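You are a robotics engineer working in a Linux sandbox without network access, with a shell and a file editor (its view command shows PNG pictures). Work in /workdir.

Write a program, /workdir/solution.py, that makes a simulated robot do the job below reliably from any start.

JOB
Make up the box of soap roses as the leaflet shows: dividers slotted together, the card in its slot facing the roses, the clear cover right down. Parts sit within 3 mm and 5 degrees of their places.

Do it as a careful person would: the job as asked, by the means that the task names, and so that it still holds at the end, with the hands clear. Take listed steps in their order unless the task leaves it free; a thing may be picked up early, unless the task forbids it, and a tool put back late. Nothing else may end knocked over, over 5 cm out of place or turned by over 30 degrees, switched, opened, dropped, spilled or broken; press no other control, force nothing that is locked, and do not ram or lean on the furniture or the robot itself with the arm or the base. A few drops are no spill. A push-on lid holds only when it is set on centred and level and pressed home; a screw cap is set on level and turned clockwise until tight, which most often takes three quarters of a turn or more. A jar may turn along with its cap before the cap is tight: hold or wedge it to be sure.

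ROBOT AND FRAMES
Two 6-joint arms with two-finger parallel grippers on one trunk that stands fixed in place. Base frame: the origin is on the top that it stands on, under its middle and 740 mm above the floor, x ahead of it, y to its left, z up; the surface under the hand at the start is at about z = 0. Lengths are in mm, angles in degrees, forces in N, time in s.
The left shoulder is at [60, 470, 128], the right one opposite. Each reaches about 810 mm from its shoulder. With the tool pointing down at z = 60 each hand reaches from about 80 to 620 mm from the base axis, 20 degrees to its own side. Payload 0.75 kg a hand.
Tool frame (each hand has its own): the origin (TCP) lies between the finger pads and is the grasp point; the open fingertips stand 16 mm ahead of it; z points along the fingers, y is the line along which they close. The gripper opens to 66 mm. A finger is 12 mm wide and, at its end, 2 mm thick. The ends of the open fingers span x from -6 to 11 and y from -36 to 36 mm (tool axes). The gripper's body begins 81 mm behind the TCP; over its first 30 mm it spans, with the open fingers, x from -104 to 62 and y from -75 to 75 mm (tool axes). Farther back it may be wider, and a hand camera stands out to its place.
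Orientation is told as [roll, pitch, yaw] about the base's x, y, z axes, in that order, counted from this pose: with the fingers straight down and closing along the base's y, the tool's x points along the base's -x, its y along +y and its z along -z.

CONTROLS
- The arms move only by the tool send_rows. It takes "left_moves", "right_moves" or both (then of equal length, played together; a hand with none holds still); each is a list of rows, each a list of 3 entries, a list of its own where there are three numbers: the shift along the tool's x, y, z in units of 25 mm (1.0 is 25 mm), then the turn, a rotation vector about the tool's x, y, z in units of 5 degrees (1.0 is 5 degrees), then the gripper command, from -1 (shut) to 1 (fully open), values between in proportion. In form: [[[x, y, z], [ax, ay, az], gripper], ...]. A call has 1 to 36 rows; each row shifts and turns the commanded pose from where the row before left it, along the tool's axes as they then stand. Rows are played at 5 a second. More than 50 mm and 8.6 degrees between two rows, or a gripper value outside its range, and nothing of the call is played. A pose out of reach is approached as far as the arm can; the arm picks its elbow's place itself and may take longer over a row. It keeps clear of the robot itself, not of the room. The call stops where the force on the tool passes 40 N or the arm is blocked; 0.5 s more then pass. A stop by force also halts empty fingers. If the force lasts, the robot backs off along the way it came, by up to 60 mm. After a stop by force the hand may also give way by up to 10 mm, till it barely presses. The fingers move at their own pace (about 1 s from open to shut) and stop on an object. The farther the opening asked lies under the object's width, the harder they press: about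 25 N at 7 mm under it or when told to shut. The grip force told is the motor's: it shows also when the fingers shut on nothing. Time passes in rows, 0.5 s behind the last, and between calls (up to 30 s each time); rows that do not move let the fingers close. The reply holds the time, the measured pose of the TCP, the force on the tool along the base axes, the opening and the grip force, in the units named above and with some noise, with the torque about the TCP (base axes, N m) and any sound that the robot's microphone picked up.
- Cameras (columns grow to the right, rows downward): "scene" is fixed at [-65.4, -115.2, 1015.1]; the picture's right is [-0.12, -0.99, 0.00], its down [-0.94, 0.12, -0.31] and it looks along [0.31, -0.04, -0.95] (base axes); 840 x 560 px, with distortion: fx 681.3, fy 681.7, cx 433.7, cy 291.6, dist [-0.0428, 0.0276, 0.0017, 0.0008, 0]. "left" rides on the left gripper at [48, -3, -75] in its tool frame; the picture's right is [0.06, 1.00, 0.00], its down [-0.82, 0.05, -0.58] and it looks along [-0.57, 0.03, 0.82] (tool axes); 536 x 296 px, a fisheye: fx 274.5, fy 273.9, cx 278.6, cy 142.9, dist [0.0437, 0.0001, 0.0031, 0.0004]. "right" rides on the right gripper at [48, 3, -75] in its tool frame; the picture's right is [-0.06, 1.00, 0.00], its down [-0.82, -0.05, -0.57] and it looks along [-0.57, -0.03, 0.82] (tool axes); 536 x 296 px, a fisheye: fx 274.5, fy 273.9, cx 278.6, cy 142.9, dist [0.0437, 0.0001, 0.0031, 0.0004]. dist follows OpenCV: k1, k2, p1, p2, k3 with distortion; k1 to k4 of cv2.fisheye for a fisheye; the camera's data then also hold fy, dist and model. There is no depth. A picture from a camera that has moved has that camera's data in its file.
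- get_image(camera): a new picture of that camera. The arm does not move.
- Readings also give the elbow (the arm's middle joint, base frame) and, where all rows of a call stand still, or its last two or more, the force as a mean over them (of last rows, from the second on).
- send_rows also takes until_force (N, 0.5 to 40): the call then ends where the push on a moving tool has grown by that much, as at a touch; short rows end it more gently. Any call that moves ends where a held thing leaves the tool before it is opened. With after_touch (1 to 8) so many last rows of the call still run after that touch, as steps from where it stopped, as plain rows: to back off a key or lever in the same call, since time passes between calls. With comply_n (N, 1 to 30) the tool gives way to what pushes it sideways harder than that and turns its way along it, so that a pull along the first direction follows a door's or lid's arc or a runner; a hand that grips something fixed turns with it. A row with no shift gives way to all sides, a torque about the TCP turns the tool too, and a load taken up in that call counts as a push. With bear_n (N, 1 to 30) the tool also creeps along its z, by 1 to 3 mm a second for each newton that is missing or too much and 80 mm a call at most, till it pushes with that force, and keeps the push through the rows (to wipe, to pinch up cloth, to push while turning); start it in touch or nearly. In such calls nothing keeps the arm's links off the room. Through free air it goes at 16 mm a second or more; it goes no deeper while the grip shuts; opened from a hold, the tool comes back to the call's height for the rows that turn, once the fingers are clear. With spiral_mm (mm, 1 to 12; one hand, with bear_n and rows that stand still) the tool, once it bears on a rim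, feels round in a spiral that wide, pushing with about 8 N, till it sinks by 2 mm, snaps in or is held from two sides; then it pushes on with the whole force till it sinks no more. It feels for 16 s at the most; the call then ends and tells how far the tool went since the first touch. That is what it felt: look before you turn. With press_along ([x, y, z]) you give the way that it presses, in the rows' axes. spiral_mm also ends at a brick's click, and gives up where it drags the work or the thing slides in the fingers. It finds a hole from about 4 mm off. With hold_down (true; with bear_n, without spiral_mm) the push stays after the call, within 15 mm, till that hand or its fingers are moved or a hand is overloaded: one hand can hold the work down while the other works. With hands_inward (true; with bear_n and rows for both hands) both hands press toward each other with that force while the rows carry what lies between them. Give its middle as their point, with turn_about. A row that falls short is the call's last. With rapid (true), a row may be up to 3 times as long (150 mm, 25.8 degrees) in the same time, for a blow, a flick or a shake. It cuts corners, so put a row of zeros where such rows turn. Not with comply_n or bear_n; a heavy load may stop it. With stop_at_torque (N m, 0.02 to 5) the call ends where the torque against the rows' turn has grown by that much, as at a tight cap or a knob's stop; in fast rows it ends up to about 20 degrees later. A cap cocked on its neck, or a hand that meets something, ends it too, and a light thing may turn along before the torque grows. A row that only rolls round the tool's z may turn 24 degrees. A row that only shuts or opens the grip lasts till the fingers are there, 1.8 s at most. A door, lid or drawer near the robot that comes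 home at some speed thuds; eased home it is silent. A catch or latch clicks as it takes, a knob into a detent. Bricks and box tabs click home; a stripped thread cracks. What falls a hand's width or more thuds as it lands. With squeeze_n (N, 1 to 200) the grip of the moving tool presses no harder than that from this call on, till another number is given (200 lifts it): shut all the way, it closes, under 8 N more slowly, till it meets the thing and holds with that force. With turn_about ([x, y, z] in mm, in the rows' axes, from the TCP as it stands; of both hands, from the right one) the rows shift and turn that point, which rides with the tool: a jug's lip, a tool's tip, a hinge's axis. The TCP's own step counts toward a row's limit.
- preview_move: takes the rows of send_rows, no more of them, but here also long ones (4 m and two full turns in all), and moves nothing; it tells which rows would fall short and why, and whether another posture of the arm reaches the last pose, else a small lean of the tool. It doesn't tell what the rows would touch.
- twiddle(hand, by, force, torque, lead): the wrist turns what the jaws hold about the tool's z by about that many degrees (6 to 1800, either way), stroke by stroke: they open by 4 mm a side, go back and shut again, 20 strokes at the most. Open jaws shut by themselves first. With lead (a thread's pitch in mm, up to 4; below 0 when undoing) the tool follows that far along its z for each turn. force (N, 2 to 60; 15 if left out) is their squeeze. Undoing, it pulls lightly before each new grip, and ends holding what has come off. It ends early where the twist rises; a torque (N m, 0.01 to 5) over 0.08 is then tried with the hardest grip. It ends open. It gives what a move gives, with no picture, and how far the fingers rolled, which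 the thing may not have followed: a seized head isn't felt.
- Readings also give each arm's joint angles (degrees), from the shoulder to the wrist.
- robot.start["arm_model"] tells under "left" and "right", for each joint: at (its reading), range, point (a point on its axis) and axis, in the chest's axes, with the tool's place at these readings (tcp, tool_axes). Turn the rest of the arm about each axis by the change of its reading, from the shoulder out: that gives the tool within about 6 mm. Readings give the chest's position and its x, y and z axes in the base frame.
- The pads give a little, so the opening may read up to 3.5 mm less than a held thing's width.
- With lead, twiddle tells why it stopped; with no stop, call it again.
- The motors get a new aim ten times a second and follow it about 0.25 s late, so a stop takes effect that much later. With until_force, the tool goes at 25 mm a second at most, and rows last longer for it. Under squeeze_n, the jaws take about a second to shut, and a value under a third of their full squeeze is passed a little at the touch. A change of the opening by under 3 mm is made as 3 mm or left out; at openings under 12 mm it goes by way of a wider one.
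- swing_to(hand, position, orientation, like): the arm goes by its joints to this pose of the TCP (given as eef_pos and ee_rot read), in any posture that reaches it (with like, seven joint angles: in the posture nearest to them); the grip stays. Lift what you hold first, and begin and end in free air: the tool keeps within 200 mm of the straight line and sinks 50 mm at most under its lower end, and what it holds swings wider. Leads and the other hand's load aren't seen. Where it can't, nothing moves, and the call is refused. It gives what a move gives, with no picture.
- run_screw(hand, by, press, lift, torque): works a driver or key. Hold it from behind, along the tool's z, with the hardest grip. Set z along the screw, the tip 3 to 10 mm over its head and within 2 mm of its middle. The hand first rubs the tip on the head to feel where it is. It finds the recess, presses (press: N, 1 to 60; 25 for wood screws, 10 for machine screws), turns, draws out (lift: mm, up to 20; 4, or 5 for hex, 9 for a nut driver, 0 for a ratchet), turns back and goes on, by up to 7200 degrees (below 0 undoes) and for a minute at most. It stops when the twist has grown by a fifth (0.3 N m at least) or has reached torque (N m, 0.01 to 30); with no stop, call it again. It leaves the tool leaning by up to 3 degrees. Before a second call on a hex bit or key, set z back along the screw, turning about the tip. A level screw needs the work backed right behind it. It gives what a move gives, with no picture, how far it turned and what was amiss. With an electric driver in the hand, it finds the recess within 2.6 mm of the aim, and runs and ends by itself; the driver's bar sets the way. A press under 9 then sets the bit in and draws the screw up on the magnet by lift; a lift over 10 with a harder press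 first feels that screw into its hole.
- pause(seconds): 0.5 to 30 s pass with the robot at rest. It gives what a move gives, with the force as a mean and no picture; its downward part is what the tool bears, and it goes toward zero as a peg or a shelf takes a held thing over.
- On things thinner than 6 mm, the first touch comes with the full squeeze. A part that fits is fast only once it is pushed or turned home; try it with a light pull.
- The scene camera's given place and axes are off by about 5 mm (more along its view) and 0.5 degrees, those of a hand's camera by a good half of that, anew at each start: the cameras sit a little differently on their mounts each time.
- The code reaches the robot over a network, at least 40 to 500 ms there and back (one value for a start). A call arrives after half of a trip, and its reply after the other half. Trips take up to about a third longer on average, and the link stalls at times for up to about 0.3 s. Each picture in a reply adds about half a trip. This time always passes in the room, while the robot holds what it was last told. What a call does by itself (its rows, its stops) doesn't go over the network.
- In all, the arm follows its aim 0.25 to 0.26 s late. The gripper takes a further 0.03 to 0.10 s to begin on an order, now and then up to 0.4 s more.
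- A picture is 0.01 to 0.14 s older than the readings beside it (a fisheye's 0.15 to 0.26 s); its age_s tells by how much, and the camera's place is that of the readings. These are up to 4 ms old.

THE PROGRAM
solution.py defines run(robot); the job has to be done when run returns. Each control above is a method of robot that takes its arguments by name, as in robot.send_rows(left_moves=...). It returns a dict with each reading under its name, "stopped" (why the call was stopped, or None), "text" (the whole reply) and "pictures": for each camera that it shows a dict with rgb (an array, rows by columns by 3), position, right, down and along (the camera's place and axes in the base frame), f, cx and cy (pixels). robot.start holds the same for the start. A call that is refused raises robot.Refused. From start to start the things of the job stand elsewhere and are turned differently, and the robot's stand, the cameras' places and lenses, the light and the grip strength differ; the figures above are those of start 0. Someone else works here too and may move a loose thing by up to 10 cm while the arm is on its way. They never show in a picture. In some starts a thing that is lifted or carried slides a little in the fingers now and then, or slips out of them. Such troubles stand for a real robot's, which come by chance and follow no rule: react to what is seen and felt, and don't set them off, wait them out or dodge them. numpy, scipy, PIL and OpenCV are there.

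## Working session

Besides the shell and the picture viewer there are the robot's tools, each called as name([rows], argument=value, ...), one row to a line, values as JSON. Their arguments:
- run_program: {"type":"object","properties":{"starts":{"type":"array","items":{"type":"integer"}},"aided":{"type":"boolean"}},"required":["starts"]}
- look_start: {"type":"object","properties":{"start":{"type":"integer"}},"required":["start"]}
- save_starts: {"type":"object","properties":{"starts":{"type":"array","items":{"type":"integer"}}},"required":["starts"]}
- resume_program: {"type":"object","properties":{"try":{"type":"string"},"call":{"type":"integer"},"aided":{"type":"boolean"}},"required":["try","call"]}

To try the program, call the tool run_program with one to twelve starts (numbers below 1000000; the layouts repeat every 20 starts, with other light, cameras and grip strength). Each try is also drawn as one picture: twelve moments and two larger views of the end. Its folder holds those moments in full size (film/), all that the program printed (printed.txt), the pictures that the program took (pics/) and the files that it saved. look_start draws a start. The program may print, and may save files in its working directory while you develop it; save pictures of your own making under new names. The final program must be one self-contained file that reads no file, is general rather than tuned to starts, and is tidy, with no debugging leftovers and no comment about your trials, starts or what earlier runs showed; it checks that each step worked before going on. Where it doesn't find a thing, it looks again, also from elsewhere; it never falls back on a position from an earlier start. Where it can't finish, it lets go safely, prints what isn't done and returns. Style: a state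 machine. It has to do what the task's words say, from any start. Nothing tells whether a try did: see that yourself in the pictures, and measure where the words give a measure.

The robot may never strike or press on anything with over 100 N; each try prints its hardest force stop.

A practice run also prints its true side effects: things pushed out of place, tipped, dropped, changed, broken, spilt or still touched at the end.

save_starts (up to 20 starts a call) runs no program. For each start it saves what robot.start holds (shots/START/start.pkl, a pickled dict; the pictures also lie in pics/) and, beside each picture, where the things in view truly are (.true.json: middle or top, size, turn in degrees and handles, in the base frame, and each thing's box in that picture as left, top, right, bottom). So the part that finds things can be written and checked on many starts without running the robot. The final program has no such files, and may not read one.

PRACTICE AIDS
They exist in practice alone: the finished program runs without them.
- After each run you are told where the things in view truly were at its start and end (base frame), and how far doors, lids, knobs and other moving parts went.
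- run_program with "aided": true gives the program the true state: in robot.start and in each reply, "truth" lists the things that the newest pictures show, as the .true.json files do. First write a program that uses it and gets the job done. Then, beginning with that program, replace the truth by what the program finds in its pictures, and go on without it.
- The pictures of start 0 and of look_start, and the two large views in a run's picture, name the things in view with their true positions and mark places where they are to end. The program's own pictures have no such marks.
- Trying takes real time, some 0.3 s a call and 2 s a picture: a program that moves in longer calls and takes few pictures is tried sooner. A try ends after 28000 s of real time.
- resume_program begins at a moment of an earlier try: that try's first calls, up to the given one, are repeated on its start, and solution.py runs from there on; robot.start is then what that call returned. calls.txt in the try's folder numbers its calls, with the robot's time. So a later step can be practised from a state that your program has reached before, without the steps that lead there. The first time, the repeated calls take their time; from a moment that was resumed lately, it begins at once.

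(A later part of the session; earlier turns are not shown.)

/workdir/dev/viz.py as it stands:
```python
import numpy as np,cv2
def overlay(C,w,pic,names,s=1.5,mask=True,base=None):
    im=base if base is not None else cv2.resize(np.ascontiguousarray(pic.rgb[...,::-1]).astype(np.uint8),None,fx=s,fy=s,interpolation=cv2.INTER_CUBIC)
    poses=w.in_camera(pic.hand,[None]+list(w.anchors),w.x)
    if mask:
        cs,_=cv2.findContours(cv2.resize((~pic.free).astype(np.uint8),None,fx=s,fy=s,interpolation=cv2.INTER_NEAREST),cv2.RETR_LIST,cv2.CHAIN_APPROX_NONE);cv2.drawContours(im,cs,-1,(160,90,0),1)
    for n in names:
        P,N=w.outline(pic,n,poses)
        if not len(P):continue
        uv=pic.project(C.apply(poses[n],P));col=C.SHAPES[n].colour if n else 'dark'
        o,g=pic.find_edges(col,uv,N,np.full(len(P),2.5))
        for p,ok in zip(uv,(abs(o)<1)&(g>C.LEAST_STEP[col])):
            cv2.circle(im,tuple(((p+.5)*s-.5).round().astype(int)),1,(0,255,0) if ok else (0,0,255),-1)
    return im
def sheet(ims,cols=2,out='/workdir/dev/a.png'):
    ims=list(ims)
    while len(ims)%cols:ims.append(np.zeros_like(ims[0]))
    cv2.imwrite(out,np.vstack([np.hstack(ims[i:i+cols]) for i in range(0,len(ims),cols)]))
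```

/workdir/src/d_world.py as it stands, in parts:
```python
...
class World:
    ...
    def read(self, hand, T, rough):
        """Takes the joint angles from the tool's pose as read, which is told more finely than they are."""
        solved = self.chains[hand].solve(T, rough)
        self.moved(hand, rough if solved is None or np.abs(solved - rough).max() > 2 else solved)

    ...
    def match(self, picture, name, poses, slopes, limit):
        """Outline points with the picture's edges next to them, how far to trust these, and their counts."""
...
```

```bash
cd /workdir && cat > dev/stat.py <<'EOF'
"""python dev/stat.py RUNPREFIX...: true and estimated offsets of the parts after each placing / review"""
import sys,glob,re,numpy as np
np.set_printoptions(precision=1,suppress=True,linewidth=200)
rows={'check':[],'review':[]}
for pre in sys.argv[1:]:
  for d in sorted(glob.glob(f'/workdir/runs/{pre}*')):
    L=open(d+'/debug.txt').read().split('\n');last=None
    for l in L:
        m=re.match(r'\[(\d+)\] (sight|review) (\w+ rose \d) \[(.*?)\].*true \[(.*?)\]',l)
        if m:last=m
        if 'misfit' in l and 'rose' in l and last and last[3] in l:
            e=np.array(last[4].split(),float)[:2];t=np.array(last[5].split(),float)[:2]
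            seat=np.array([63*np.round(e[0]/63),29 if e[1]>0 else -35])
            rows['check' if last[2]=='sight' else 'review'].append(np.r_[t-seat,e-t,e[1]>0]);last=None
for k,v in rows.items():
    v=np.array(v)
    if not len(v):continue
    print(k,len(v),'true misfit',np.sort(np.hypot(v[:,0],v[:,1])))
    print('  est err',np.sort(np.hypot(v[:,2],v[:,3])))
    for b in (0,1):print('  row',b,'true mean',v[v[:,4]==b,:2].mean(0),'sd',v[v[:,4]==b,:2].std(0),'err mean',v[v[:,4]==b,2:4].mean(0),'sd',v[v[:,4]==b,2:4].std(0))
EOF
python dev/stat.py 017; python dev/replay.py 017_start10 s2.6 c2 348:280:130:330:250 376:280:130:330:250 667:280:130:330:250 669:280:130:330:250
```

```text
check 45 true misfit [0.  0.2 0.2 0.2 0.2 0.2 0.2 0.7 0.8 1.  1.  1.  1.  1.  1.  1.  1.  1.  1.4 1.4 1.4 1.4 1.4 1.5 1.5 1.6 1.6 1.6 1.7 1.9 1.9 2.  2.  2.1 2.2 2.2 2.2 2.3 2.3 2.8 2.8 2.8 3.  3.2 3.4]
  est err [0.  0.5 0.6 0.6 0.7 0.7 0.7 0.8 0.8 0.9 0.9 1.  1.  1.  1.1 1.1 1.1 1.2 1.2 1.2 1.3 1.3 1.4 1.5 1.5 1.6 1.7 1.7 1.7 1.8 1.8 1.8 1.8 1.9 2.3 2.5 2.5 2.6 2.6 2.7 2.7 2.8 2.8 3.2 3.5]
  row 0 true mean [-0.7  0.6] sd [1.1 1.2] err mean [-0.  -0.1] sd [1.3 1.1]
  row 1 true mean [0.  0.3] sd [1.2 0.9] err mean [0.1 0.7] sd [1.1 1.2]
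review 18 true misfit [0.  0.2 0.2 0.4 1.  1.2 1.2 1.4 1.4 1.5 2.  2.  2.1 2.1 2.2 2.2 2.3 2.8]
  est err [0.2 0.5 0.5 0.6 0.6 0.7 0.8 0.8 0.9 1.1 1.1 1.3 1.3 1.5 1.7 1.7 1.8 2. ]
  row 0 true mean [-0.6  0.5] sd [0.9 1. ] err mean [ 0.4 -0.5] sd [0.7 0.4]
  row 1 true mean [0.1 0.3] sd [1.1 1.3] err mean [-0.4  0.3] sd [0.7 1. ]
[0] == search
[3] mount right 145/174 63/77 82/97 [ 0.24 -0.39 -0.86  0.01 -0.1   0.05]
[3] tray search 1.22 [ 270. -133.  159.]
[5] tray search 1.34 [ 270. -133.  159.]
[7] tray 698/723 271/280 427/443 | 348/630 190/259 158/371 [ 276.09 -127.04  -18.81]
[9] confirm tray True 317/324 137/139 180/185
[11] confirm tray True 166/173 66/68 100/105
[13] confirm tray True 21/22 5/5 16/17
[15] confirm tray True 228/247 115/133 113/114
[18] mount left 150/178 61/77 89/101 [-1.94 -0.19 -3.42  0.01  0.29  0.06]
[18] tray search 1.24 [ 278.43 -119.02  156.  ]
[18] confirm tray True 277/280 122/123 155/157
[20] confirm tray True 251/253 79/80 172/173
[22] confirm tray True 166/169 64/66 102/103
[24] confirm tray True 102/102 10/10 92/92
[24] search cover 0.91 [ 299.65 -363.28    1.86] [ 2. -2.]
[24] search long divider 0.96 [449.1 -74.1  89.3] [2. 1.]
[24] search short divider 1 1.0 [405.18  73.06   0.23] [ 3. -2.]
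[24] search short divider 2 0.99 [405.4  123.5    0.45] [ 3. -1.]
[24] search card 0.69 [ 449.56 -291.22  -88.87] [ 4. -1.]
[24] search pink rose 1 0.99 [249.54  74.18   0.21] [ 3. -1.]
[24] search pink rose 2 0.97 [252.21 216.55   0.36] [5. 2.]
[24] search pink rose 3 0.95 [460.43 215.41   1.41] [8. 0.]
[24] search purple rose 1 0.99 [250.18 144.89   0.11] [ 3. -0.]
[24] search purple rose 2 0.97 [318.66 215.37  -1.35] [2. 0.]
[24] search purple rose 3 0.97 [391.   216.1    0.29] [6. 1.]
[27] search card 0.75 [ 450.29 -290.92  -91.65] [ 4. -1.]
[29] confirm long divider True 111/122 19/19 92/103
[29] == choose
[29] plan 0.23 long divider [ 0. -3.] right [ 0.   0.  15.5  0.   0.   0. ] True
[29] == pick
[31] confirm long divider True 107/118 18/18 89/100
[33] confirm long divider True 102/102 3/3 99/99
[33] before grip long divider [151.1 101.3  14. ] -71.4 r0.5 p0.1 true [149.8 102.4  14. ] -71 t0 tray [ 274.7 -123.8  -18.5]
[38] down 9 [-0.6 -0.5  1.3]
[39] down 0 [-0.1 -0.1  3.7]
[40] at grip [ 0.99  0.69 -0.17 -0.    0.04 -0.05]
[41] shut 0.7 [ 0.89  0.92 -0.26  0.09  0.03  0.05]
[43] confirm long divider True 58/72 3/3 55/69
[43] lifted long divider [151.2 101.9  33.2] -71.5 r-0.9 p-1.1 true [150.8 102.7  33. ] -71 t1 tray [ 274.7 -123.8  -18.5]
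[43] == carry
[47] confirm tray True 280/296 115/121 165/175
[47] confirm long divider True 166/166 10/10 156/156
[47] sight long divider [ 0.  -5.4 71.8] 0.2 r0.1 p0.7 true [-0.3 -5.4 72. ] 1 t1 tray [ 274.5 -124.   -18.5]
[47] == insert
[51] confirm tray True 290/307 107/116 183/191
[51] confirm long divider True 161/162 10/10 151/152
[51] sight long divider [-0.9 -3.  59. ] 0.2 r0.2 p-0.1 true [-1.2 -2.5 59. ] 1 t1 tray [ 274.5 -123.9  -18.4]
[52] down 28.5 [ 0.  -0.1 -0. ]
[53] down 23.5 [ 0.2 -0.8  0.6]
[54] down 18.6 [ 0.6 -0.6  0.3]
[55] down 13.7 [ 0.2 -0.3  0.6]
[56] confirm tray True 202/210 85/87 117/123
[56] confirm long divider True 75/75 4/4 71/71
[56] sight long divider [-0.2 -3.3 38.9] 0.0 r0.4 p-0.2 true [-1.  -3.5 39. ] 0 t0 tray [ 274.6 -123.9  -18.4]
[57] down 8.8 [ 0.4  0.6 -0.3]
[58] down 3.9 [ 0.   0.3 -0.6]
[59] down -1 [-0.3  0.4  0.8]
[61] confirm tray True 276/294 100/107 176/187
[61] confirm long divider True 100/100 4/4 96/96
[61] sight long divider [ 0.2 -3.4 23.9] 0.3 r-0.9 p0.3 true [-1.3 -2.5 24. ] 0 t0 tray [ 274.9 -123.2  -18.3]
[64] == check
[67] confirm tray True 394/411 172/180 222/231
[67] confirm long divider True 191/209 1/7 190/202
[67] sight long divider [ 0.7 -3.2 24.3] 0.3 r-0.0 p0.0 true [-1.3 -2.5 24. ] 0 t0 tray [ 274.9 -122.9  -18.3]
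[67] misfit long divider 0.99
[67] == choose
[67] plan 1.71 short divider 1 [-31.5  -3. ] left [-17.    0.   15.5   0.  -20.    0. ] True
[67] == pick
[70] confirm short divider 1 True 88/100 18/18 70/82
[72] confirm short divider 1 True 69/75 3/3 66/72
[72] before grip short divider 1 [ 60.  228.3  13.9] 18.4 r0.4 p0.0 true [ 61.5 228.2  14. ] 18 t0 tray [ 275.1 -123.4  -18.3]
[79] down 9 [ 0.3 -1.   3.1]
[80] down 0 [0.5 0.4 1. ]
[80] at grip [ 0.51  0.41  1.04  0.18 -0.08  0.13]
[81] shut 0.7 [ 0.31  0.42  0.64  0.18 -0.08  0.13]
[83] confirm short divider 1 True 40/42 3/3 37/39
[83] lifted short divider 1 [ 58.2 227.3  35.8] 18.2 r0.6 p0.4 true [ 59.9 226.6  35. ] 18 t1 tray [ 275.1 -123.4  -18.3]
[83] == carry
[88] confirm tray True 318/358 181/203 137/155
[88] confirm short divider 1 True 94/94 16/16 78/78
[88] sight short divider 1 [-32.   -1.6  67.1] 90.0 r0.1 p1.1 true [-32.3  -1.   67. ] -90 t1 tray [ 275.7 -123.   -18.3]
[88] == insert
[92] confirm tray True 303/349 173/201 130/148
[92] confirm short divider 1 True 94/95 16/16 78/79
[92] sight short divider 1 [-30.9  -2.9  62.1] 89.8 r0.0 p-0.4 true [-30.7  -2.6  62. ] 89 t0 tray [ 275.9 -122.9  -18.3]
[93] down 31 [-0.   0.   1.8]
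[94] down 26.0 [ 0.4 -0.4  2.8]
[95] down 20.6 [-0.6 -0.3  0.2]
[96] down 15.2 [-0.6 -0.1  2.6]
[97] confirm tray True 184/213 83/101 101/112
[97] confirm short divider 1 True 56/57 12/12 44/45
[97] sight short divider 1 [-31.6  -2.5  43.2] 89.8 r0.2 p-0.2 true [-32.  -2.  42.] 89 t0 tray [ 275.7 -122.7  -18.4]
[98] down 9.8 [-0.3  1.4  0.8]
[99] down 4.4 [-0.3 -0.1  3.3]
[100] down -1 [-0.7  0.1  2.5]
[101] down -3.5 [-0.7  0.   3.5]
[103] confirm tray True 253/289 146/171 107/118
[103] confirm short divider 1 True 57/76 2/5 55/71
[103] sight short divider 1 [-31.8  -2.5  24.6] 90.0 r0.2 p-0.1 true [-31.3  -3.9  24. ] -90 t0 tray [ 275.7 -122.5  -18.2]
[106] == check
[109] confirm tray True 358/396 166/183 192/213
[109] confirm short divider 1 True 122/125 7/10 115/115
[109] sight short divider 1 [-31.1  -2.3  24.2] 89.9 r2.2 p-0.1 true [-31.3  -3.9  24. ] -90 t0 tray [ 275.9 -122.4  -18.2]
[109] misfit short divider 1 1.35
[109] == choose
[109] plan 3.52 short divider 2 [31.5 -3. ] left [-28.    0.   15.5   0.  -30.    0. ] True
[109] == pick
[113] confirm short divider 2 True 94/106 26/28 68/78
[116] confirm short divider 2 True 88/91 3/3 85/88
[116] before grip short divider 2 [ 45.6 275.1  13.9] 18.3 r1.0 p0.0 true [ 46.4 274.8  14. ] 18 t0 tray [ 275.8 -122.7  -18.2]
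[118] down 9 [0.3 0.7 0.5]
[119] down 0 [-0.1 -0.9  0.1]
[119] at grip [-0.08 -0.86  0.06 -0.07  0.34  0.02]
[120] shut 0.7 [-0.07 -0.65 -0.33 -0.07  0.34  0.02]
[122] confirm short divider 2 True 48/48 0/0 48/48
[122] lifted short divider 2 [ 45.6 274.3  39.2] 18.2 r-0.0 p0.5 true [ 46.7 273.8  39. ] 18 t0 tray [ 275.8 -122.7  -18.2]
[122] == carry
[128] confirm tray True 330/355 147/169 183/186
[128] confirm short divider 2 True 98/102 10/10 88/92
[128] sight short divider 2 [31.3 -2.8 72.4] 89.8 r0.2 p0.6 true [31.3 -2.5 72. ] 89 t0 tray [ 275.8 -122.8  -18.2]
[128] == insert
[134] confirm tray True 310/335 149/170 161/165
[134] confirm short divider 2 True 100/103 10/10 90/93
[134] sight short divider 2 [32.3 -0.5 59.5] -89.8 r0.1 p0.0 true [31.9 -1.2 59. ] -90 t0 tray [ 275.7 -122.8  -18.2]
[135] down 31 [ 0.9 -0.6  2.8]
[139] down 26.0 [-0.  -0.6  2.5]
[140] down 20.6 [ 0.3 -0.9  2.4]
[141] down 15.2 [-0.5 -0.3  2.7]
[142] confirm tray True 181/206 64/86 117/120
[142] confirm short divider 2 True 52/54 9/9 43/45
[142] sight short divider 2 [31.3 -2.6 43.1] 89.6 r0.7 p-0.6 true [31.3 -2.5 42. ] 89 t0 tray [ 275.7 -122.7  -17.9]
[143] down 9.8 [0.4 0.9 1.7]
[144] down 4.4 [ 1.4 -0.   3. ]
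[145] down -1 [0.4 0.6 1.3]
[147] confirm tray True 290/323 143/167 147/156
[147] confirm short divider 2 True 63/65 2/2 61/63
[147] sight short divider 2 [31.2 -2.4 24.8] 89.9 r-0.0 p-0.3 true [30.3 -2.8 24. ] -90 t0 tray [ 276.5 -122.3  -17.9]
[150] == check
[153] confirm tray True 373/401 176/198 197/203
[153] confirm short divider 2 True 117/120 6/9 111/111
[153] sight short divider 2 [31.6 -2.8 24.7] 89.7 r2.0 p-0.4 true [30.3 -2.8 24. ] -90 t0 tray [ 276.6 -122.3  -18. ]
[153] misfit short divider 2 0.91
[153] == choose
[153] plan 0.0 card [ 0. 64.] right [ 0.  0. 43.  0.  0.  0.] True
[153] == pick
[157] confirm card True 120/131 77/78 43/53
[159] confirm card True 67/73 3/3 64/70
[159] before grip card [ 215.3 -109.3   29.1] -71.6 r2.7 p-0.1 true [ 215.5 -106.6   29. ] -72 t3 tray [ 276.9 -122.1  -17.9]
[163] down 9 [-1.1  1.2 -0.8]
[164] down 0 [-1.2 -0.5 -1.9]
[164] at grip [-1.18 -0.51 -1.91 -0.1   0.24 -0.23]
[165] shut 0.0 [-0.75 -0.71 -2.41 -0.1   0.14 -0.22]
[167] confirm card True 32/38 0/3 32/35
[167] lifted card [ 216.8 -108.3   52. ] -71.8 r-0.2 p-0.0 true [ 217.4 -106.    52. ] -72 t0 tray [ 276.9 -122.1  -17.9]
[167] == carry
[171] confirm tray True 274/284 86/90 188/194
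[171] confirm card True 113/113 23/23 90/90
[171] sight card [ 1.8 64.8 86.2] 0.6 r0.5 p-1.0 true [ 1.1 64.5 86. ] 0 t1 tray [ 276.8 -122.6  -18. ]
[171] == insert
[176] confirm tray True 262/274 85/89 177/185
[176] confirm card True 110/110 22/22 88/88
[176] sight card [ 0.6 64.3 74.7] 0.3 r0.0 p-0.1 true [ 0.2 64.2 74. ] 0 t0 tray [ 277.  -122.5  -18. ]
[177] down 28.5 [-0.9  0.4  0.8]
[180] down 23.5 [-0.7 -0.1 -0.4]
[181] down 18.6 [ 0.4 -0.6  0.5]
[182] down 13.7 [-0.1 -0.6  0.3]
[183] confirm tray True 161/161 72/72 89/89
[183] confirm card True 41/41 15/15 26/26
[183] sight card [ 0.2 64.2 54.2] 0.4 r0.5 p-0.1 true [ 0.5 63.2 54. ] 0 t0 tray [ 276.7 -123.2  -18.1]
[184] down 8.8 [-0.6  0.   0.2]
[185] down 3.9 [-0.3  0.2 -0.5]
[186] down -1 [-0.1  0.6  0.7]
[188] confirm tray True 218/232 74/74 144/158
[188] confirm card True 50/50 12/12 38/38
[188] sight card [ 0.  64.9 39. ] -0.2 r0.0 p-0.1 true [-1.3 65.1 39. ] 0 t1 tray [ 276.8 -123.1  -18.1]
[191] == check
[194] confirm tray True 337/353 145/147 192/206
[194] confirm card True 102/120 15/18 87/102
[194] sight card [ 0.7 65.5 39.4] -0.3 r-2.1 p-0.2 true [-1.6 66.1 39. ] 0 t3 tray [ 276.8 -123.2  -18.2]
[194] misfit card 1.02
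[194] == choose
[194] plan 0.85 pink rose 2 [-63.  29.] left [  0.   0.  22.   0. -12.   0.] True
[194] == pick
[197] confirm pink rose 2 True 60/60 30/30 30/30
[199] confirm pink rose 2 True 56/60 28/28 28/32
[199] before grip pink rose 2 [-131.4  312.7   20.5] 18.6 r-0.0 p0.0 true [-134.6  311.1   21. ] 29 t0 tray [ 277.1 -123.1  -18.2]
[202] down 9 [ 0.7 -0.5  0.1]
[203] down 0 [ 1.1 -0.1  0.6]
[203] at grip [ 1.14 -0.12  0.61  0.03 -0.14  0.36]
[204] shut 44.0 [ 0.97  0.48 -0.67 -0.07 -0.15  0.36]
[206] confirm pink rose 2 True 46/46 26/26 20/20
[206] lifted pink rose 2 [-132.8  314.3   42.5] 18.6 r0.4 p0.5 true [-135.9  311.7   42. ] 29 t1 tray [ 277.1 -123.1  -18.2]
[206] == carry
[208] confirm tray True 159/165 67/69 92/96
[208] confirm pink rose 2 True 46/46 26/26 20/20
[208] sight pink rose 2 [-65.5  30.9  81.6] -45.6 r-0.1 p0.1 true [-66.1  32.2  80. ] -35 t0 tray [ 277.1 -122.9  -18.2]
[208] == insert
[213] confirm tray True 152/158 67/67 85/91
[213] confirm pink rose 2 True 46/46 26/26 20/20
[213] sight pink rose 2 [-62.7  31.8  66. ] -45.0 r0.2 p0.7 true [-62.9  32.3  65. ] -35 t1 tray [ 277.  -122.8  -18.2]
[214] down 31 [ 1.1 -1.5  4.2]
[219] down 26.0 [0.9 1.  0.7]
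[220] down 20.6 [-0.6  0.4 -1.6]
[221] down 15.2 [-0.8 -1.  -0.3]
[222] down 9.8 [ 0.3  0.8 -1.4]
[223] down 4.4 [ 0.7 -0.1  2.9]
[224] down -1 [ 1.  -0.5  1.6]
[227] == check
[229] confirm tray True 170/179 77/79 93/100
[229] confirm pink rose 2 True 58/60 28/28 30/32
[229] sight pink rose 2 [-61.8  29.7  32.2] -45.0 r-0.0 p0.0 true [-62.3  30.4  31. ] -35 t0 tray [ 277.2 -122.8  -18.3]
[229] misfit pink rose 2 1.47
[229] == choose
[229] plan 1.61 pink rose 1 [  0. -35.] right [  0.   0.  22.   0. -12.   0.] True
[229] == pick
[233] confirm pink rose 1 True 60/60 30/30 30/30
[235] confirm pink rose 1 True 59/60 29/30 30/30
[235] before grip pink rose 1 [-87.9 178.   20.5] 18.5 r-0.0 p0.0 true [-89.  178.7  21. ] -71 t0 tray [ 277.2 -122.8  -18.3]
[240] down 9 [0.4 1.  4.7]
[241] down 0 [0.  0.8 3. ]
[242] at grip [ 0.51  0.12 -0.3  -0.05 -0.03 -0.21]
[243] shut 43.7 [ 0.86 -1.24 -2.21 -0.55 -0.21  0.2 ]
[245] confirm pink rose 1 True 42/45 23/25 19/20
[245] lifted pink rose 1 [-86.1 177.3  43.6] 64.0 r-0.8 p0.3 true [-86.8 178.5  43. ] -71 t0 tray [ 277.2 -122.8  -18.3]
[245] == carry
[247] confirm tray True 94/109 47/47 47/62
[247] confirm pink rose 1 True 38/47 20/26 18/21
[247] sight pink rose 1 [ -0.2 -34.4  81.8] -45.3 r0.7 p0.5 true [  1.6 -35.4  75. ] 0 t2 tray [ 276.8 -122.8  -18.2]
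[247] == insert
[249] confirm tray True 107/113 41/42 66/71
[249] confirm pink rose 1 True 42/47 21/26 21/21
[249] sight pink rose 1 [ -0.3 -34.5  67.5] -45.0 r0.1 p0.3 true [  1.6 -35.4  61. ] 1 t2 tray [ 276.8 -122.7  -18.2]
[250] down 31 [0.6 0.2 0.5]
[251] down 26.0 [ 0.9 -0.1  0.7]
[252] down 20.6 [-0.1 -0.5  0.5]
[253] down 15.2 [-0.4 -0.1  0.1]
[254] down 9.8 [-0.8 -0.7 -1.5]
[255] down 4.4 [-0.1 -0.3  1.1]
[256] down -1 [0.1 1.2 3.2]
[257] down -3.5 [0.3 1.5 3.9]
[260] == check
[262] confirm tray True 136/153 52/56 84/97
[262] confirm pink rose 1 True 52/60 27/28 25/32
[262] sight pink rose 1 [  1.9 -35.3  32.4] -44.8 r0.4 p0.2 true [  1.3 -34.5  31. ] 1 t0 tray [ 276.9 -122.9  -18.2]
[262] misfit pink rose 1 2.07
[262] == choose
[262] plan 3.54 pink rose 1 [  0. -35.] right [  0.   0.  22.   0. -12.   0.] True
[262] == pick
[264] confirm tray True 228/258 75/75 153/183
[264] confirm pink rose 1 True 57/60 28/30 29/30
[266] confirm pink rose 1 True 56/60 28/28 28/32
[266] before grip pink rose 1 [  1.8 -34.7  33.3] -44.8 r0.4 p0.2 true [  1.3 -34.5  31. ] 1 t0 tray [ 276.7 -123.4  -18.5]
[269] down 9 [-0.3  0.4  0.5]
[270] down 0 [-0.8  0.8  0.2]
[270] at grip [-0.82  0.82  0.2   0.06  0.05  0.17]
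[271] shut 43.7 [ 0.15 -0.03 -1.08 -0.13 -0.25  0.22]
[273] confirm pink rose 1 True 43/46 23/26 20/20
[273] lifted pink rose 1 [  1.6 -33.9  59.8] -44.5 r0.4 p0.2 true [  2.2 -34.1  57. ] 1 t0 tray [ 276.7 -123.4  -18.5]
[273] == carry
[275] confirm tray True 93/104 46/47 47/57
[275] confirm pink rose 1 True 45/46 25/26 20/20
[275] sight pink rose 1 [ -0.8 -35.7  82.5] -44.9 r-0.2 p0.1 true [ -0.3 -36.1  79. ] 1 t0 tray [ 276.7 -123.4  -18.4]
[275] == insert
[278] confirm tray True 109/114 41/42 68/72
[278] confirm pink rose 1 True 45/46 25/26 20/20
[278] sight pink rose 1 [ -0.3 -34.6  68.2] -45.3 r0.3 p0.2 true [  0.3 -34.8  65. ] 0 t0 tray [ 276.6 -123.2  -18.4]
[279] down 31 [-0.3 -0.6 -0.4]
[280] down 26.0 [-0.1 -0.9 -0.5]
[281] down 20.6 [0.2 0.1 0.7]
< truncated lines 279-391 >
...tray True 76/82 46/49 30/33
[393] confirm pink rose 3 True 46/46 28/28 18/18
[393] sight pink rose 3 [62.9 28.6 66.2] 44.8 r-0.1 p0.3 true [62.8 26.7 63. ] -31 t0 tray [ 277.3 -122.7  -18.6]
[394] down 31 [-0.5  0.4 -0.1]
[395] down 26.0 [-0.3  0.9  0.3]
[396] down 20.6 [-0.2  0.4 -0.3]
[397] down 15.2 [ 0.9 -1.3 -0.7]
[398] down 9.8 [ 1.3 -0.9  0.9]
[399] down 4.4 [-0.   0.4 -0.1]
[400] down -1 [0.  0.9 2.9]
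[401] down -3.5 [0.6 1.2 5.1]
[402] down -6 [0.8 1.3 5.7]
[405] == check
[407] confirm tray True 103/120 58/71 45/49
[407] confirm pink rose 3 True 42/60 22/29 20/31
[407] sight pink rose 3 [64.  31.5 31.4] 45.1 r0.1 p-0.7 true [63.2 28.9 31. ] -30 t0 tray [ 277.4 -122.4  -18.6]
[407] misfit pink rose 3 2.94
[407] == choose
[407] plan 2.23 pink rose 3 [63. 29.] right [ 0.  0. 22.  0.  0.  0.] True
[407] == pick
[409] confirm tray True 187/225 95/116 92/109
[409] confirm pink rose 3 True 56/60 28/30 28/30
[411] confirm pink rose 3 True 49/60 26/31 23/29
[411] before grip pink rose 3 [63.3 30.3 32.5] 45.1 r0.1 p-0.7 true [63.2 28.9 31. ] -30 t0 tray [ 277.6 -122.9  -18.7]
[416] down 9 [ 0.7 -1.3  0.3]
[417] down 0 [-0.7 -0.4  0.5]
[417] at grip [-0.75 -0.37  0.51  0.11 -0.07  0.07]
[418] shut 43.7 [-2.29  0.45 -0.8   0.16  0.07 -0.03]
[420] confirm pink rose 3 True 42/46 26/28 16/18
[420] lifted pink rose 3 [60.1 29.2 57.1] -44.9 r-0.2 p0.0 true [61.6 27.4 49. ] -30 t1 tray [ 277.6 -122.9  -18.7]
[420] == carry
[422] confirm tray True 77/85 48/53 29/32
[422] confirm pink rose 3 True 46/47 27/28 19/19
[422] sight pink rose 3 [62.6 27.5 80.8] 44.9 r-0.1 p0.3 true [63.8 27.  73. ] 59 t1 tray [ 277.5 -122.7  -18.6]
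[422] == insert
[424] confirm tray True 73/79 46/49 27/30
[424] confirm pink rose 3 True 47/47 28/28 19/19
[424] sight pink rose 3 [63.4 29.5 66.3] 45.1 r0.0 p0.2 true [64.1 29.2 58. ] 60 t1 tray [ 277.4 -122.6  -18.6]
[425] down 31 [ 0.7 -0.6 -1.3]
[429] down 26.0 [-0.1  0.3 -0.3]
[430] down 20.6 [-0.4 -0.1  0.6]
[431] down 15.2 [-0.9 -0.6 -2.4]
[432] down 9.8 [0.7 0.7 1.2]
[433] down 4.4 [0.6 0.3 2.4]
[434] down -1 [1.2 0.9 4.2]
[435] down -3.5 [1.6 1.4 3.6]
[438] == check
[440] confirm tray True 99/116 59/69 40/47
[440] confirm pink rose 3 True 41/60 18/29 23/31
[440] sight pink rose 3 [65.5 31.4 31.8] 44.9 r0.3 p-0.6 true [64.7 30.5 31. ] 59 t0 tray [ 277.4 -122.5  -18.6]
[440] misfit pink rose 3 3.65
[440] !! the pink rose 3 does not sit in its place
[440] == recover
[441] == search
[441] == choose
[441] plan 2.32 pink rose 3 [63. 29.] right [ 0.  0. 22.  0.  0.  0.] True
[441] == pick
[443] confirm tray True 181/217 95/110 86/107
[443] confirm pink rose 3 True 51/60 24/30 27/30
[445] confirm pink rose 3 True 59/60 30/31 29/29
[445] before grip pink rose 3 [64.6 31.2 33. ] 44.9 r0.3 p-0.6 true [64.7 30.5 31. ] 59 t0 tray [ 277.7 -123.   -18.6]
[447] down 9 [-0.1  0.2  0.1]
[448] down 0 [-0.2 -0.3  1.5]
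[448] at grip [-0.24 -0.31  1.45  0.05  0.    0.11]
[449] shut 44.0 [-1.24 -0.87 -0.56 -0.17  0.01 -0.09]
[451] confirm pink rose 3 True 45/46 28/28 17/18
[451] lifted pink rose 3 [64.5 31.3 57.5] -45.2 r0.2 p0.1 true [66.  29.9 55. ] 59 t0 tray [ 277.7 -123.   -18.6]
[451] == carry
[453] confirm tray True 77/85 47/52 30/33
[453] confirm pink rose 3 True 37/47 21/28 16/19
[453] sight pink rose 3 [62.9 28.5 79.9] 44.9 r0.1 p-0.2 true [64.1 29.2 71. ] -31 t0 tray [ 277.6 -122.8  -18.6]
[453] == insert
[455] confirm tray True 74/81 46/49 28/32
[455] confirm pink rose 3 True 45/47 27/28 18/19
[455] sight pink rose 3 [63.4 28.9 66.5] 45.2 r-0.0 p-0.1 true [65.1 29.5 58. ] -30 t0 tray [ 277.6 -122.8  -18.6]
[456] down 31 [ 0.5  0.4 -0.8]
[458] down 26.0 [ 0.3 -0.4  0. ]
[459] down 20.6 [-1.  -1.8  0.1]
[460] down 15.2 [-0.6 -0.3 -1.3]
[461] down 9.8 [0.8 1.3 1.2]
[462] down 4.4 [1.4 2.1 2.6]
[463] down -1 [0.9 0.7 1.7]
[466] == check
[468] confirm tray True 97/113 59/68 38/45
[468] confirm pink rose 3 True 50/60 26/29 24/31
[468] sight pink rose 3 [65.7 32.2 32.6] 45.0 r0.4 p-0.6 true [65.7 30.8 31. ] -30 t0 tray [ 277.6 -122.7  -18.6]
[468] misfit pink rose 3 4.49
[468] !! the pink rose 3 does not sit in its place
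[468] == recover
[469] == search
[469] == choose
[469] plan 2.66 pink rose 3 [63. 29.] right [ 0.  0. 22.  0.  0.  0.] True
[469] == pick
[471] confirm tray True 209/240 95/111 114/129
[471] confirm pink rose 3 True 58/60 29/30 29/30
[473] confirm pink rose 3 True 60/60 31/31 29/29
[473] before grip pink rose 3 [65.2 31.6 33.7] 45.0 r0.4 p-0.6 true [65.7 30.8 31. ] -30 t0 tray [ 277.9 -123.2  -18.8]
[475] down 9 [-1.   0.8 -0. ]
[476] down 0 [-0.4  0.1  1.1]
[476] at grip [-0.38  0.13  1.08  0.07 -0.04  0.19]
[477] shut 44.0 [ 0.49 -0.46 -0.22  0.21  0.13 -0.11]
[479] confirm pink rose 3 True 47/47 28/28 19/19
[479] lifted pink rose 3 [64.9 31.1 58.5] -45.0 r-0.2 p0.0 true [66.  29.9 55. ] -31 t0 tray [ 277.9 -123.2  -18.8]
[479] == carry
[481] confirm tray True 79/88 46/51 33/37
[481] confirm pink rose 3 True 47/47 28/28 19/19
[481] sight pink rose 3 [64.6 26.6 80.5] 45.1 r-0.3 p0.1 true [64.1 26.1 76. ] 60 t1 tray [ 277.9 -122.9  -18.7]
[481] == insert
[483] confirm tray True 73/80 47/50 26/30
[483] confirm pink rose 3 True 47/47 28/28 19/19
[483] sight pink rose 3 [64.2 29.  67.4] 44.6 r0.0 p0.2 true [63.5 28.  64. ] 59 t0 tray [ 277.8 -122.9  -18.7]
[484] down 31 [0.2 0.1 0.7]
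[485] down 26.0 [-1.7  1.  -1.5]
[486] down 20.6 [ 0.7 -0.6  0.1]
[487] down 15.2 [ 1.5 -0.7  1.1]
[488] down 9.8 [-0.2  0.3  1.8]
[489] down 4.4 [-0.5 -0.1 -0.2]
[490] down -1 [0.  0.3 3. ]
[491] down -3.5 [0.7 0.9 3.2]
[494] == check
[496] confirm tray True 96/114 57/68 39/46
[496] confirm pink rose 3 True 51/60 27/29 24/31
[496] sight pink rose 3 [64.3 30.3 31.4] 44.9 r0.3 p-0.4 true [63.2 28.9 31. ] 59 t0 tray [ 277.8 -122.8  -18.7]
[496] misfit pink rose 3 1.96
[496] == choose
[496] plan 3.7 purple rose 3 [ 63. -35.] left [ 0.  0. 22.  0.  0.  0.] False
[496] == pick
[499] confirm purple rose 3 True 60/60 30/30 30/30
[501] confirm purple rose 3 True 60/60 29/29 31/31
[501] before grip purple rose 3 [ -3.6 356.5  20.6] 19.0 r0.0 p0.0 true [  1.4 354.8  20. ] -2 t0 tray [ 277.9 -122.8  -18.7]
[504] down 9 [-0.7  0.1 -0. ]
[505] down 0 [ 0.9 -0.2  0.8]
[505] at grip [ 0.93 -0.18  0.77  0.02 -0.2  -0.14]
[506] shut 44.0 [ 0.99  1.35 -0.22  0.11 -0.12 -0.33]
[508] confirm purple rose 3 True 47/47 28/28 19/19
[508] lifted purple rose 3 [ -5.1 359.8  40.9] 18.4 r0.5 p0.7 true [  0.2 358.6  40. ] -1 t1 tray [ 277.9 -122.8  -18.7]
[508] == relay
[508] relay at [269.91  13.49   9.  ]
[510] down 12 [ 1.9  0.5 -0.8]
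[511] down 4 [ 0.2  0.3 -1.6]
[512] down -2 [ 0.6 -0.4  1.9]
[515] == choose
[515] plan 0.2 purple rose 3 [ 63. -35.] right [ 0.  0. 22.  0.  0.  0.] True
[515] == pick
[518] confirm purple rose 3 True 60/60 30/30 30/30
[520] confirm purple rose 3 True 59/60 29/29 30/31
[520] before grip purple rose 3 [-49.7 124.2  20.6] 18.6 r0.0 p0.0 true [-49. 125.  20.] -1 t0 tray [ 277.8 -122.3  -18.6]
[522] down 9 [0.6 0.7 1.9]
[523] down 0 [0.5 0.  0.6]
[523] at grip [ 0.47  0.01  0.55  0.03 -0.04  0.2 ]
[524] shut 44.0 [ 0.24 -0.03 -0.55 -0.07  0.06  0.2 ]
[526] confirm purple rose 3 True 46/46 28/28 18/18
[526] lifted purple rose 3 [-50.1 122.6  35.5] 18.8 r-1.2 p0.6 true [-49.3 122.8  35. ] -1 t1 tray [ 277.8 -122.3  -18.6]
[526] == carry
[528] confirm tray True 76/83 35/37 41/46
[528] confirm purple rose 3 True 46/46 28/28 18/18
[528] sight purple rose 3 [ 60.5 -33.1  81.8] -45.1 r0.1 p0.7 true [ 59.2 -33.3  80. ] -64 t1 tray [ 277.7 -122.2  -18.7]
[528] == insert
[530] confirm tray True 80/82 36/36 44/46
[530] confirm purple rose 3 True 46/46 28/28 18/18
[530] sight purple rose 3 [ 62.4 -35.2  68.2] -45.1 r0.2 p0.1 true [ 61.1 -35.9  66. ] -64 t1 tray [ 277.8 -122.2  -18.7]
[531] down 31 [0.1 0.6 0.2]
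[532] down 26.0 [ 0.3 -0.   0.4]
[533] down 20.6 [ 0.9 -0.7 -0.6]
[534] down 15.2 [ 1.4 -0.1  0.1]
[535] down 9.8 [ 0.3 -0.   0.1]
[536] down 4.4 [-0.4 -0.2  0.3]
[537] down -1 [-0.5 -0.5  1.4]
[540] == check
[542] confirm tray True 106/113 51/53 55/60
[542] confirm purple rose 3 True 58/60 29/29 29/31
[542] sight purple rose 3 [ 62.8 -36.1  32.1] -45.3 r-0.1 p-0.1 true [ 61.1 -35.9  30. ] -64 t0 tray [ 278.  -122.   -18.6]
[542] misfit purple rose 3 1.34
[542] == choose
[542] plan 3.86 purple rose 2 [-63. -35.] left [ 0.  0. 22.  0.  0.  0.] False
[542] == pick
[546] confirm purple rose 2 True 60/60 30/30 30/30
[548] confirm purple rose 2 True 60/60 29/29 31/31
[548] before grip purple rose 2 [-68.2 333.8  20.6] 17.3 r0.0 p0.0 true [-63.2 333.8  20. ] 78 t0 tray [ 277.9 -122.1  -18.6]
[554] down 9 [-0.4 -0.5  1.3]
[555] down 0 [-0.7  0.6 -0.4]
[555] at grip [-0.72  0.62 -0.4   0.07  0.06  0.  ]
[556] shut 45.1 [-0.74  0.72 -0.88  0.07  0.15 -0.29]
[558] confirm purple rose 2 True 47/47 28/28 19/19
[558] lifted purple rose 2 [-70.3 335.8  42.7] 16.9 r0.4 p0.6 true [-64.8 335.4  42. ] 78 t0 tray [ 277.9 -122.1  -18.6]
[558] == relay
[558] relay at [269.91  13.49   9.  ]
[560] down 12 [ 0.9 -2.   0.4]
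[561] down 4 [-0.1 -0.2 -1.8]
[562] down -2 [ 0.3 -1.1  1. ]
[565] == choose
[565] plan 0.36 purple rose 2 [-63. -35.] right [ 0.  0. 22.  0.  0.  0.] True
[565] == pick
[568] confirm purple rose 2 True 60/60 30/30 30/30
[570] confirm purple rose 2 True 60/60 29/29 31/31
[570] before grip purple rose 2 [-48.6 123.4  20.6] 18.6 r0.0 p-0.0 true [-47.8 124.3  20. ] 79 t0 tray [ 277.6 -121.6  -18.6]
[577] down 9 [0.1 1.5 3.7]
[578] down 0 [-0.   0.9  3. ]
[579] at grip [-0.26 -0.42 -0.36 -0.03  0.18  0.03]
[580] shut 45.1 [ 0.46  0.46 -0.87 -0.04  0.08  0.13]
[582] confirm purple rose 2 True 46/47 28/28 18/19
[582] lifted purple rose 2 [-47.9 124.7  43.2] 18.8 r-0.1 p0.1 true [-47.1 125.6  42. ] 80 t0 tray [ 277.6 -121.6  -18.6]
[582] == carry
[585] confirm tray True 75/85 41/44 34/41
[585] confirm purple rose 2 True 45/46 28/28 17/18
[585] sight purple rose 2 [-62.9 -35.2  80.2] 45.5 r0.4 p0.4 true [-63.5 -34.3  78. ] -74 t1 tray [ 277.3 -121.6  -18.7]
[585] == insert
[587] confirm tray True 70/83 33/42 37/41
[587] confirm purple rose 2 True 45/46 28/28 17/18
[587] sight purple rose 2 [-62.  -34.6  68.6] 44.9 r0.2 p0.3 true [-62.6 -34.   66. ] -74 t0 tray [ 277.4 -121.4  -18.8]
[588] down 31 [ 0.4 -0.   1.5]
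[589] down 26.0 [0.5 0.5 1. ]
[590] down 20.6 [ 0.1 -0.5 -0.5]
[591] down 15.2 [ 0.1 -0.4  0.1]
[592] down 9.8 [0.5 0.2 0.7]
[593] down 4.4 [ 0.2  0.1 -0.6]
[594] down -1 [ 0.  -0.   0.9]
[597] == check
[599] confirm tray True 87/121 55/63 32/58
[599] confirm purple rose 2 True 53/60 26/29 27/31
[599] sight purple rose 2 [-63.7 -34.3  31.5] 44.7 r-0.2 p0.2 true [-62.9 -33.   30. ] -74 t0 tray [ 277.5 -121.3  -18.6]
[599] misfit purple rose 2 1.09
[599] == choose
[599] plan 5.11 purple rose 1 [ 0. 29.] right [  0.   0.  22.   0. -24.   0.] True
[599] == pick
[601] confirm purple rose 1 False 0/60 0/36 0/24
[601] confirm purple rose 1 False 0/60 0/36 0/24 x4
[601] !! the purple rose 1 is not where it should be
[601] == recover
[602] == search
[605] confirm tray True 36/39 13/14 23/25
[607] confirm tray True 121/140 58/68 63/72
[607] search purple rose 1 1.0 [341.78 138.51   0.14] [ 25. -76.]
[607] == choose
[607] plan 6.65 purple rose 1 [ 0. 29.] left [ 0.  0. 22.  0.  0.  0.] False
[607] == pick
[609] confirm purple rose 1 True 60/60 30/30 30/30
[611] confirm purple rose 1 True 60/60 29/29 31/31
[611] before grip purple rose 1 [-23.2 267.3  20.7] 18.6 r0.0 p-0.0 true [-20.1 265.8  20. ] -23 t0 tray [ 277.4 -122.2  -18.5]
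[615] down 9 [ 0.  -0.9  0.3]
[616] down 0 [-0.5 -0.3  0.1]
[616] at grip [-0.52 -0.35  0.09  0.03 -0.13 -0.21]
[617] shut 43.7 [-0.62 -0.25 -0.31  0.04 -0.13 -0.11]
[619] confirm purple rose 1 True 46/46 28/28 18/18
[619] lifted purple rose 1 [-23.2 266.8  41.8] 18.5 r0.5 p0.5 true [-21.1 265.5  41. ] -23 t0 tray [ 277.4 -122.2  -18.5]
[619] == relay
[619] relay at [239.85  23.32   9.  ]
[621] down 12 [-0.9  0.8 -1. ]
[622] down 4 [ 0.   1.2 -1.3]
[623] down -2 [0.7 0.4 2.3]
[626] == choose
[626] plan 3.15 purple rose 1 [ 0. 29.] right [ 0.  0. 22.  0.  0.  0.] True
[626] == pick
[630] confirm purple rose 1 True 60/60 30/30 30/30
[632] confirm purple rose 1 True 59/60 29/29 30/31
[632] before grip purple rose 1 [-79.6 123.9  20.6] 18.5 r0.0 p-0.0 true [-80.6 125.2  20. ] -24 t0 tray [ 277.3 -121.9  -18.5]
[640] down 9 [ 0.5 -0.6  3.3]
[641] down 0 [1.1 0.5 0.9]
[641] at grip [ 1.13  0.52  0.94  0.15 -0.2  -0.04]
[642] shut 43.7 [ 1.02  0.39  0.54  0.05 -0.2  -0.04]
[644] confirm purple rose 1 True 47/47 28/28 19/19
[644] lifted purple rose 1 [-80.1 123.9  41.6] 18.4 r-0.3 p-0.1 true [-80.6 125.2  41. ] -24 t0 tray [ 277.3 -121.9  -18.5]
[644] == carry
[646] confirm tray True 118/132 54/55 64/77
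[646] confirm purple rose 1 True 40/41 24/24 16/17
[646] sight purple rose 1 [-2.  31.2 85.5] -60.4 r0.2 p0.4 true [-2.9 31.6 83. ] 77 t1 tray [ 277.3 -122.1  -18.5]
[646] == insert
[648] confirm tray True 95/111 47/50 48/61
[648] confirm purple rose 1 True 46/46 28/28 18/18
[648] sight purple rose 1 [ 0.1 28.6 67.2] -60.0 r0.2 p0.1 true [ 0.2 28.5 64. ] 78 t0 tray [ 277.1 -122.1  -18.5]
[649] down 31 [ 0.9 -0.1 -0. ]
[654] down 26.0 [0.8 0.9 1.7]
[655] down 20.6 [ 0.9  0.4 -1.2]
[656] down 15.2 [ 0.4  0.2 -0.1]
[657] down 9.8 [-0.  -0.5  0.1]
[658] down 4.4 [ 0.4  0.  -0.5]
[659] down -1 [0.7 1.  2.7]
[660] down -3.5 [0.6 1.5 4.2]
[663] == check
[665] confirm tray True 124/140 62/62 62/78
[665] confirm purple rose 1 True 58/60 29/29 29/31
[665] sight purple rose 1 [ 0.1 29.6 32. ] -60.1 r0.3 p0.4 true [-0.4 30.4 30. ] 76 t0 tray [ 277.1 -122.   -18.5]
[665] misfit purple rose 1 0.94
[665] == review
[667] confirm tray True 213/321 55/81 158/240
[669] confirm tray True 229/311 78/108 151/203
[669] confirm pink rose 1 True 109/120 57/60 52/60
[669] review pink rose 1 [  0.5 -35.3  32.2] -44.8 r0.1 p-0.1 true [ -0.3 -34.8  31. ] 0 t0 tray [ 277.3 -122.2  -18.4]
[669] misfit pink rose 1 0.88
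[669] confirm pink rose 2 True 96/108 42/50 54/58
[669] review pink rose 2 [-62.4  29.6  32.9] -45.0 r-0.0 p0.0 true [-61.7  31.5  31. ] -36 t0 tray [ 277.2 -122.4  -18.4]
[669] misfit pink rose 2 1.26
[669] confirm pink rose 3 True 94/95 49/50 45/45
[669] review pink rose 3 [63.4 29.4 31.9] 44.9 r0.3 p-0.4 true [63.2 28.9 31. ] 59 t0 tray [ 277.1 -122.4  -18.4]
[669] misfit pink rose 3 0.87
[669] confirm purple rose 1 True 120/120 60/60 60/60
[669] review purple rose 1 [-0.2 30.4 31.9] -60.1 r0.3 p0.4 true [-0.4 30.4 30. ] 76 t0 tray [ 277.1 -122.4  -18.4]
[669] misfit purple rose 1 1.64
[669] confirm purple rose 2 True 95/98 46/47 49/51
[669] review purple rose 2 [-63.2 -34.5  31.7] 44.7 r-0.2 p0.2 true [-62.9 -33.   30. ] -74 t0 tray [ 277.1 -122.4  -18.3]
[669] misfit purple rose 2 0.73
[669] confirm purple rose 3 True 120/120 59/59 61/61
[669] review purple rose 3 [ 62.2 -36.1  32.3] -45.3 r-0.1 p-0.1 true [ 61.1 -35.9  30. ] -64 t0 tray [ 277.1 -122.4  -18.4]
[669] misfit purple rose 3 1.54
[669] == choose
[669] plan 0.0 cover [0. 0.] right [ 0.   0.  71.8  0.   0.   0. ] True
[669] == pick
[669] real 85.86 cpu 121.58
```

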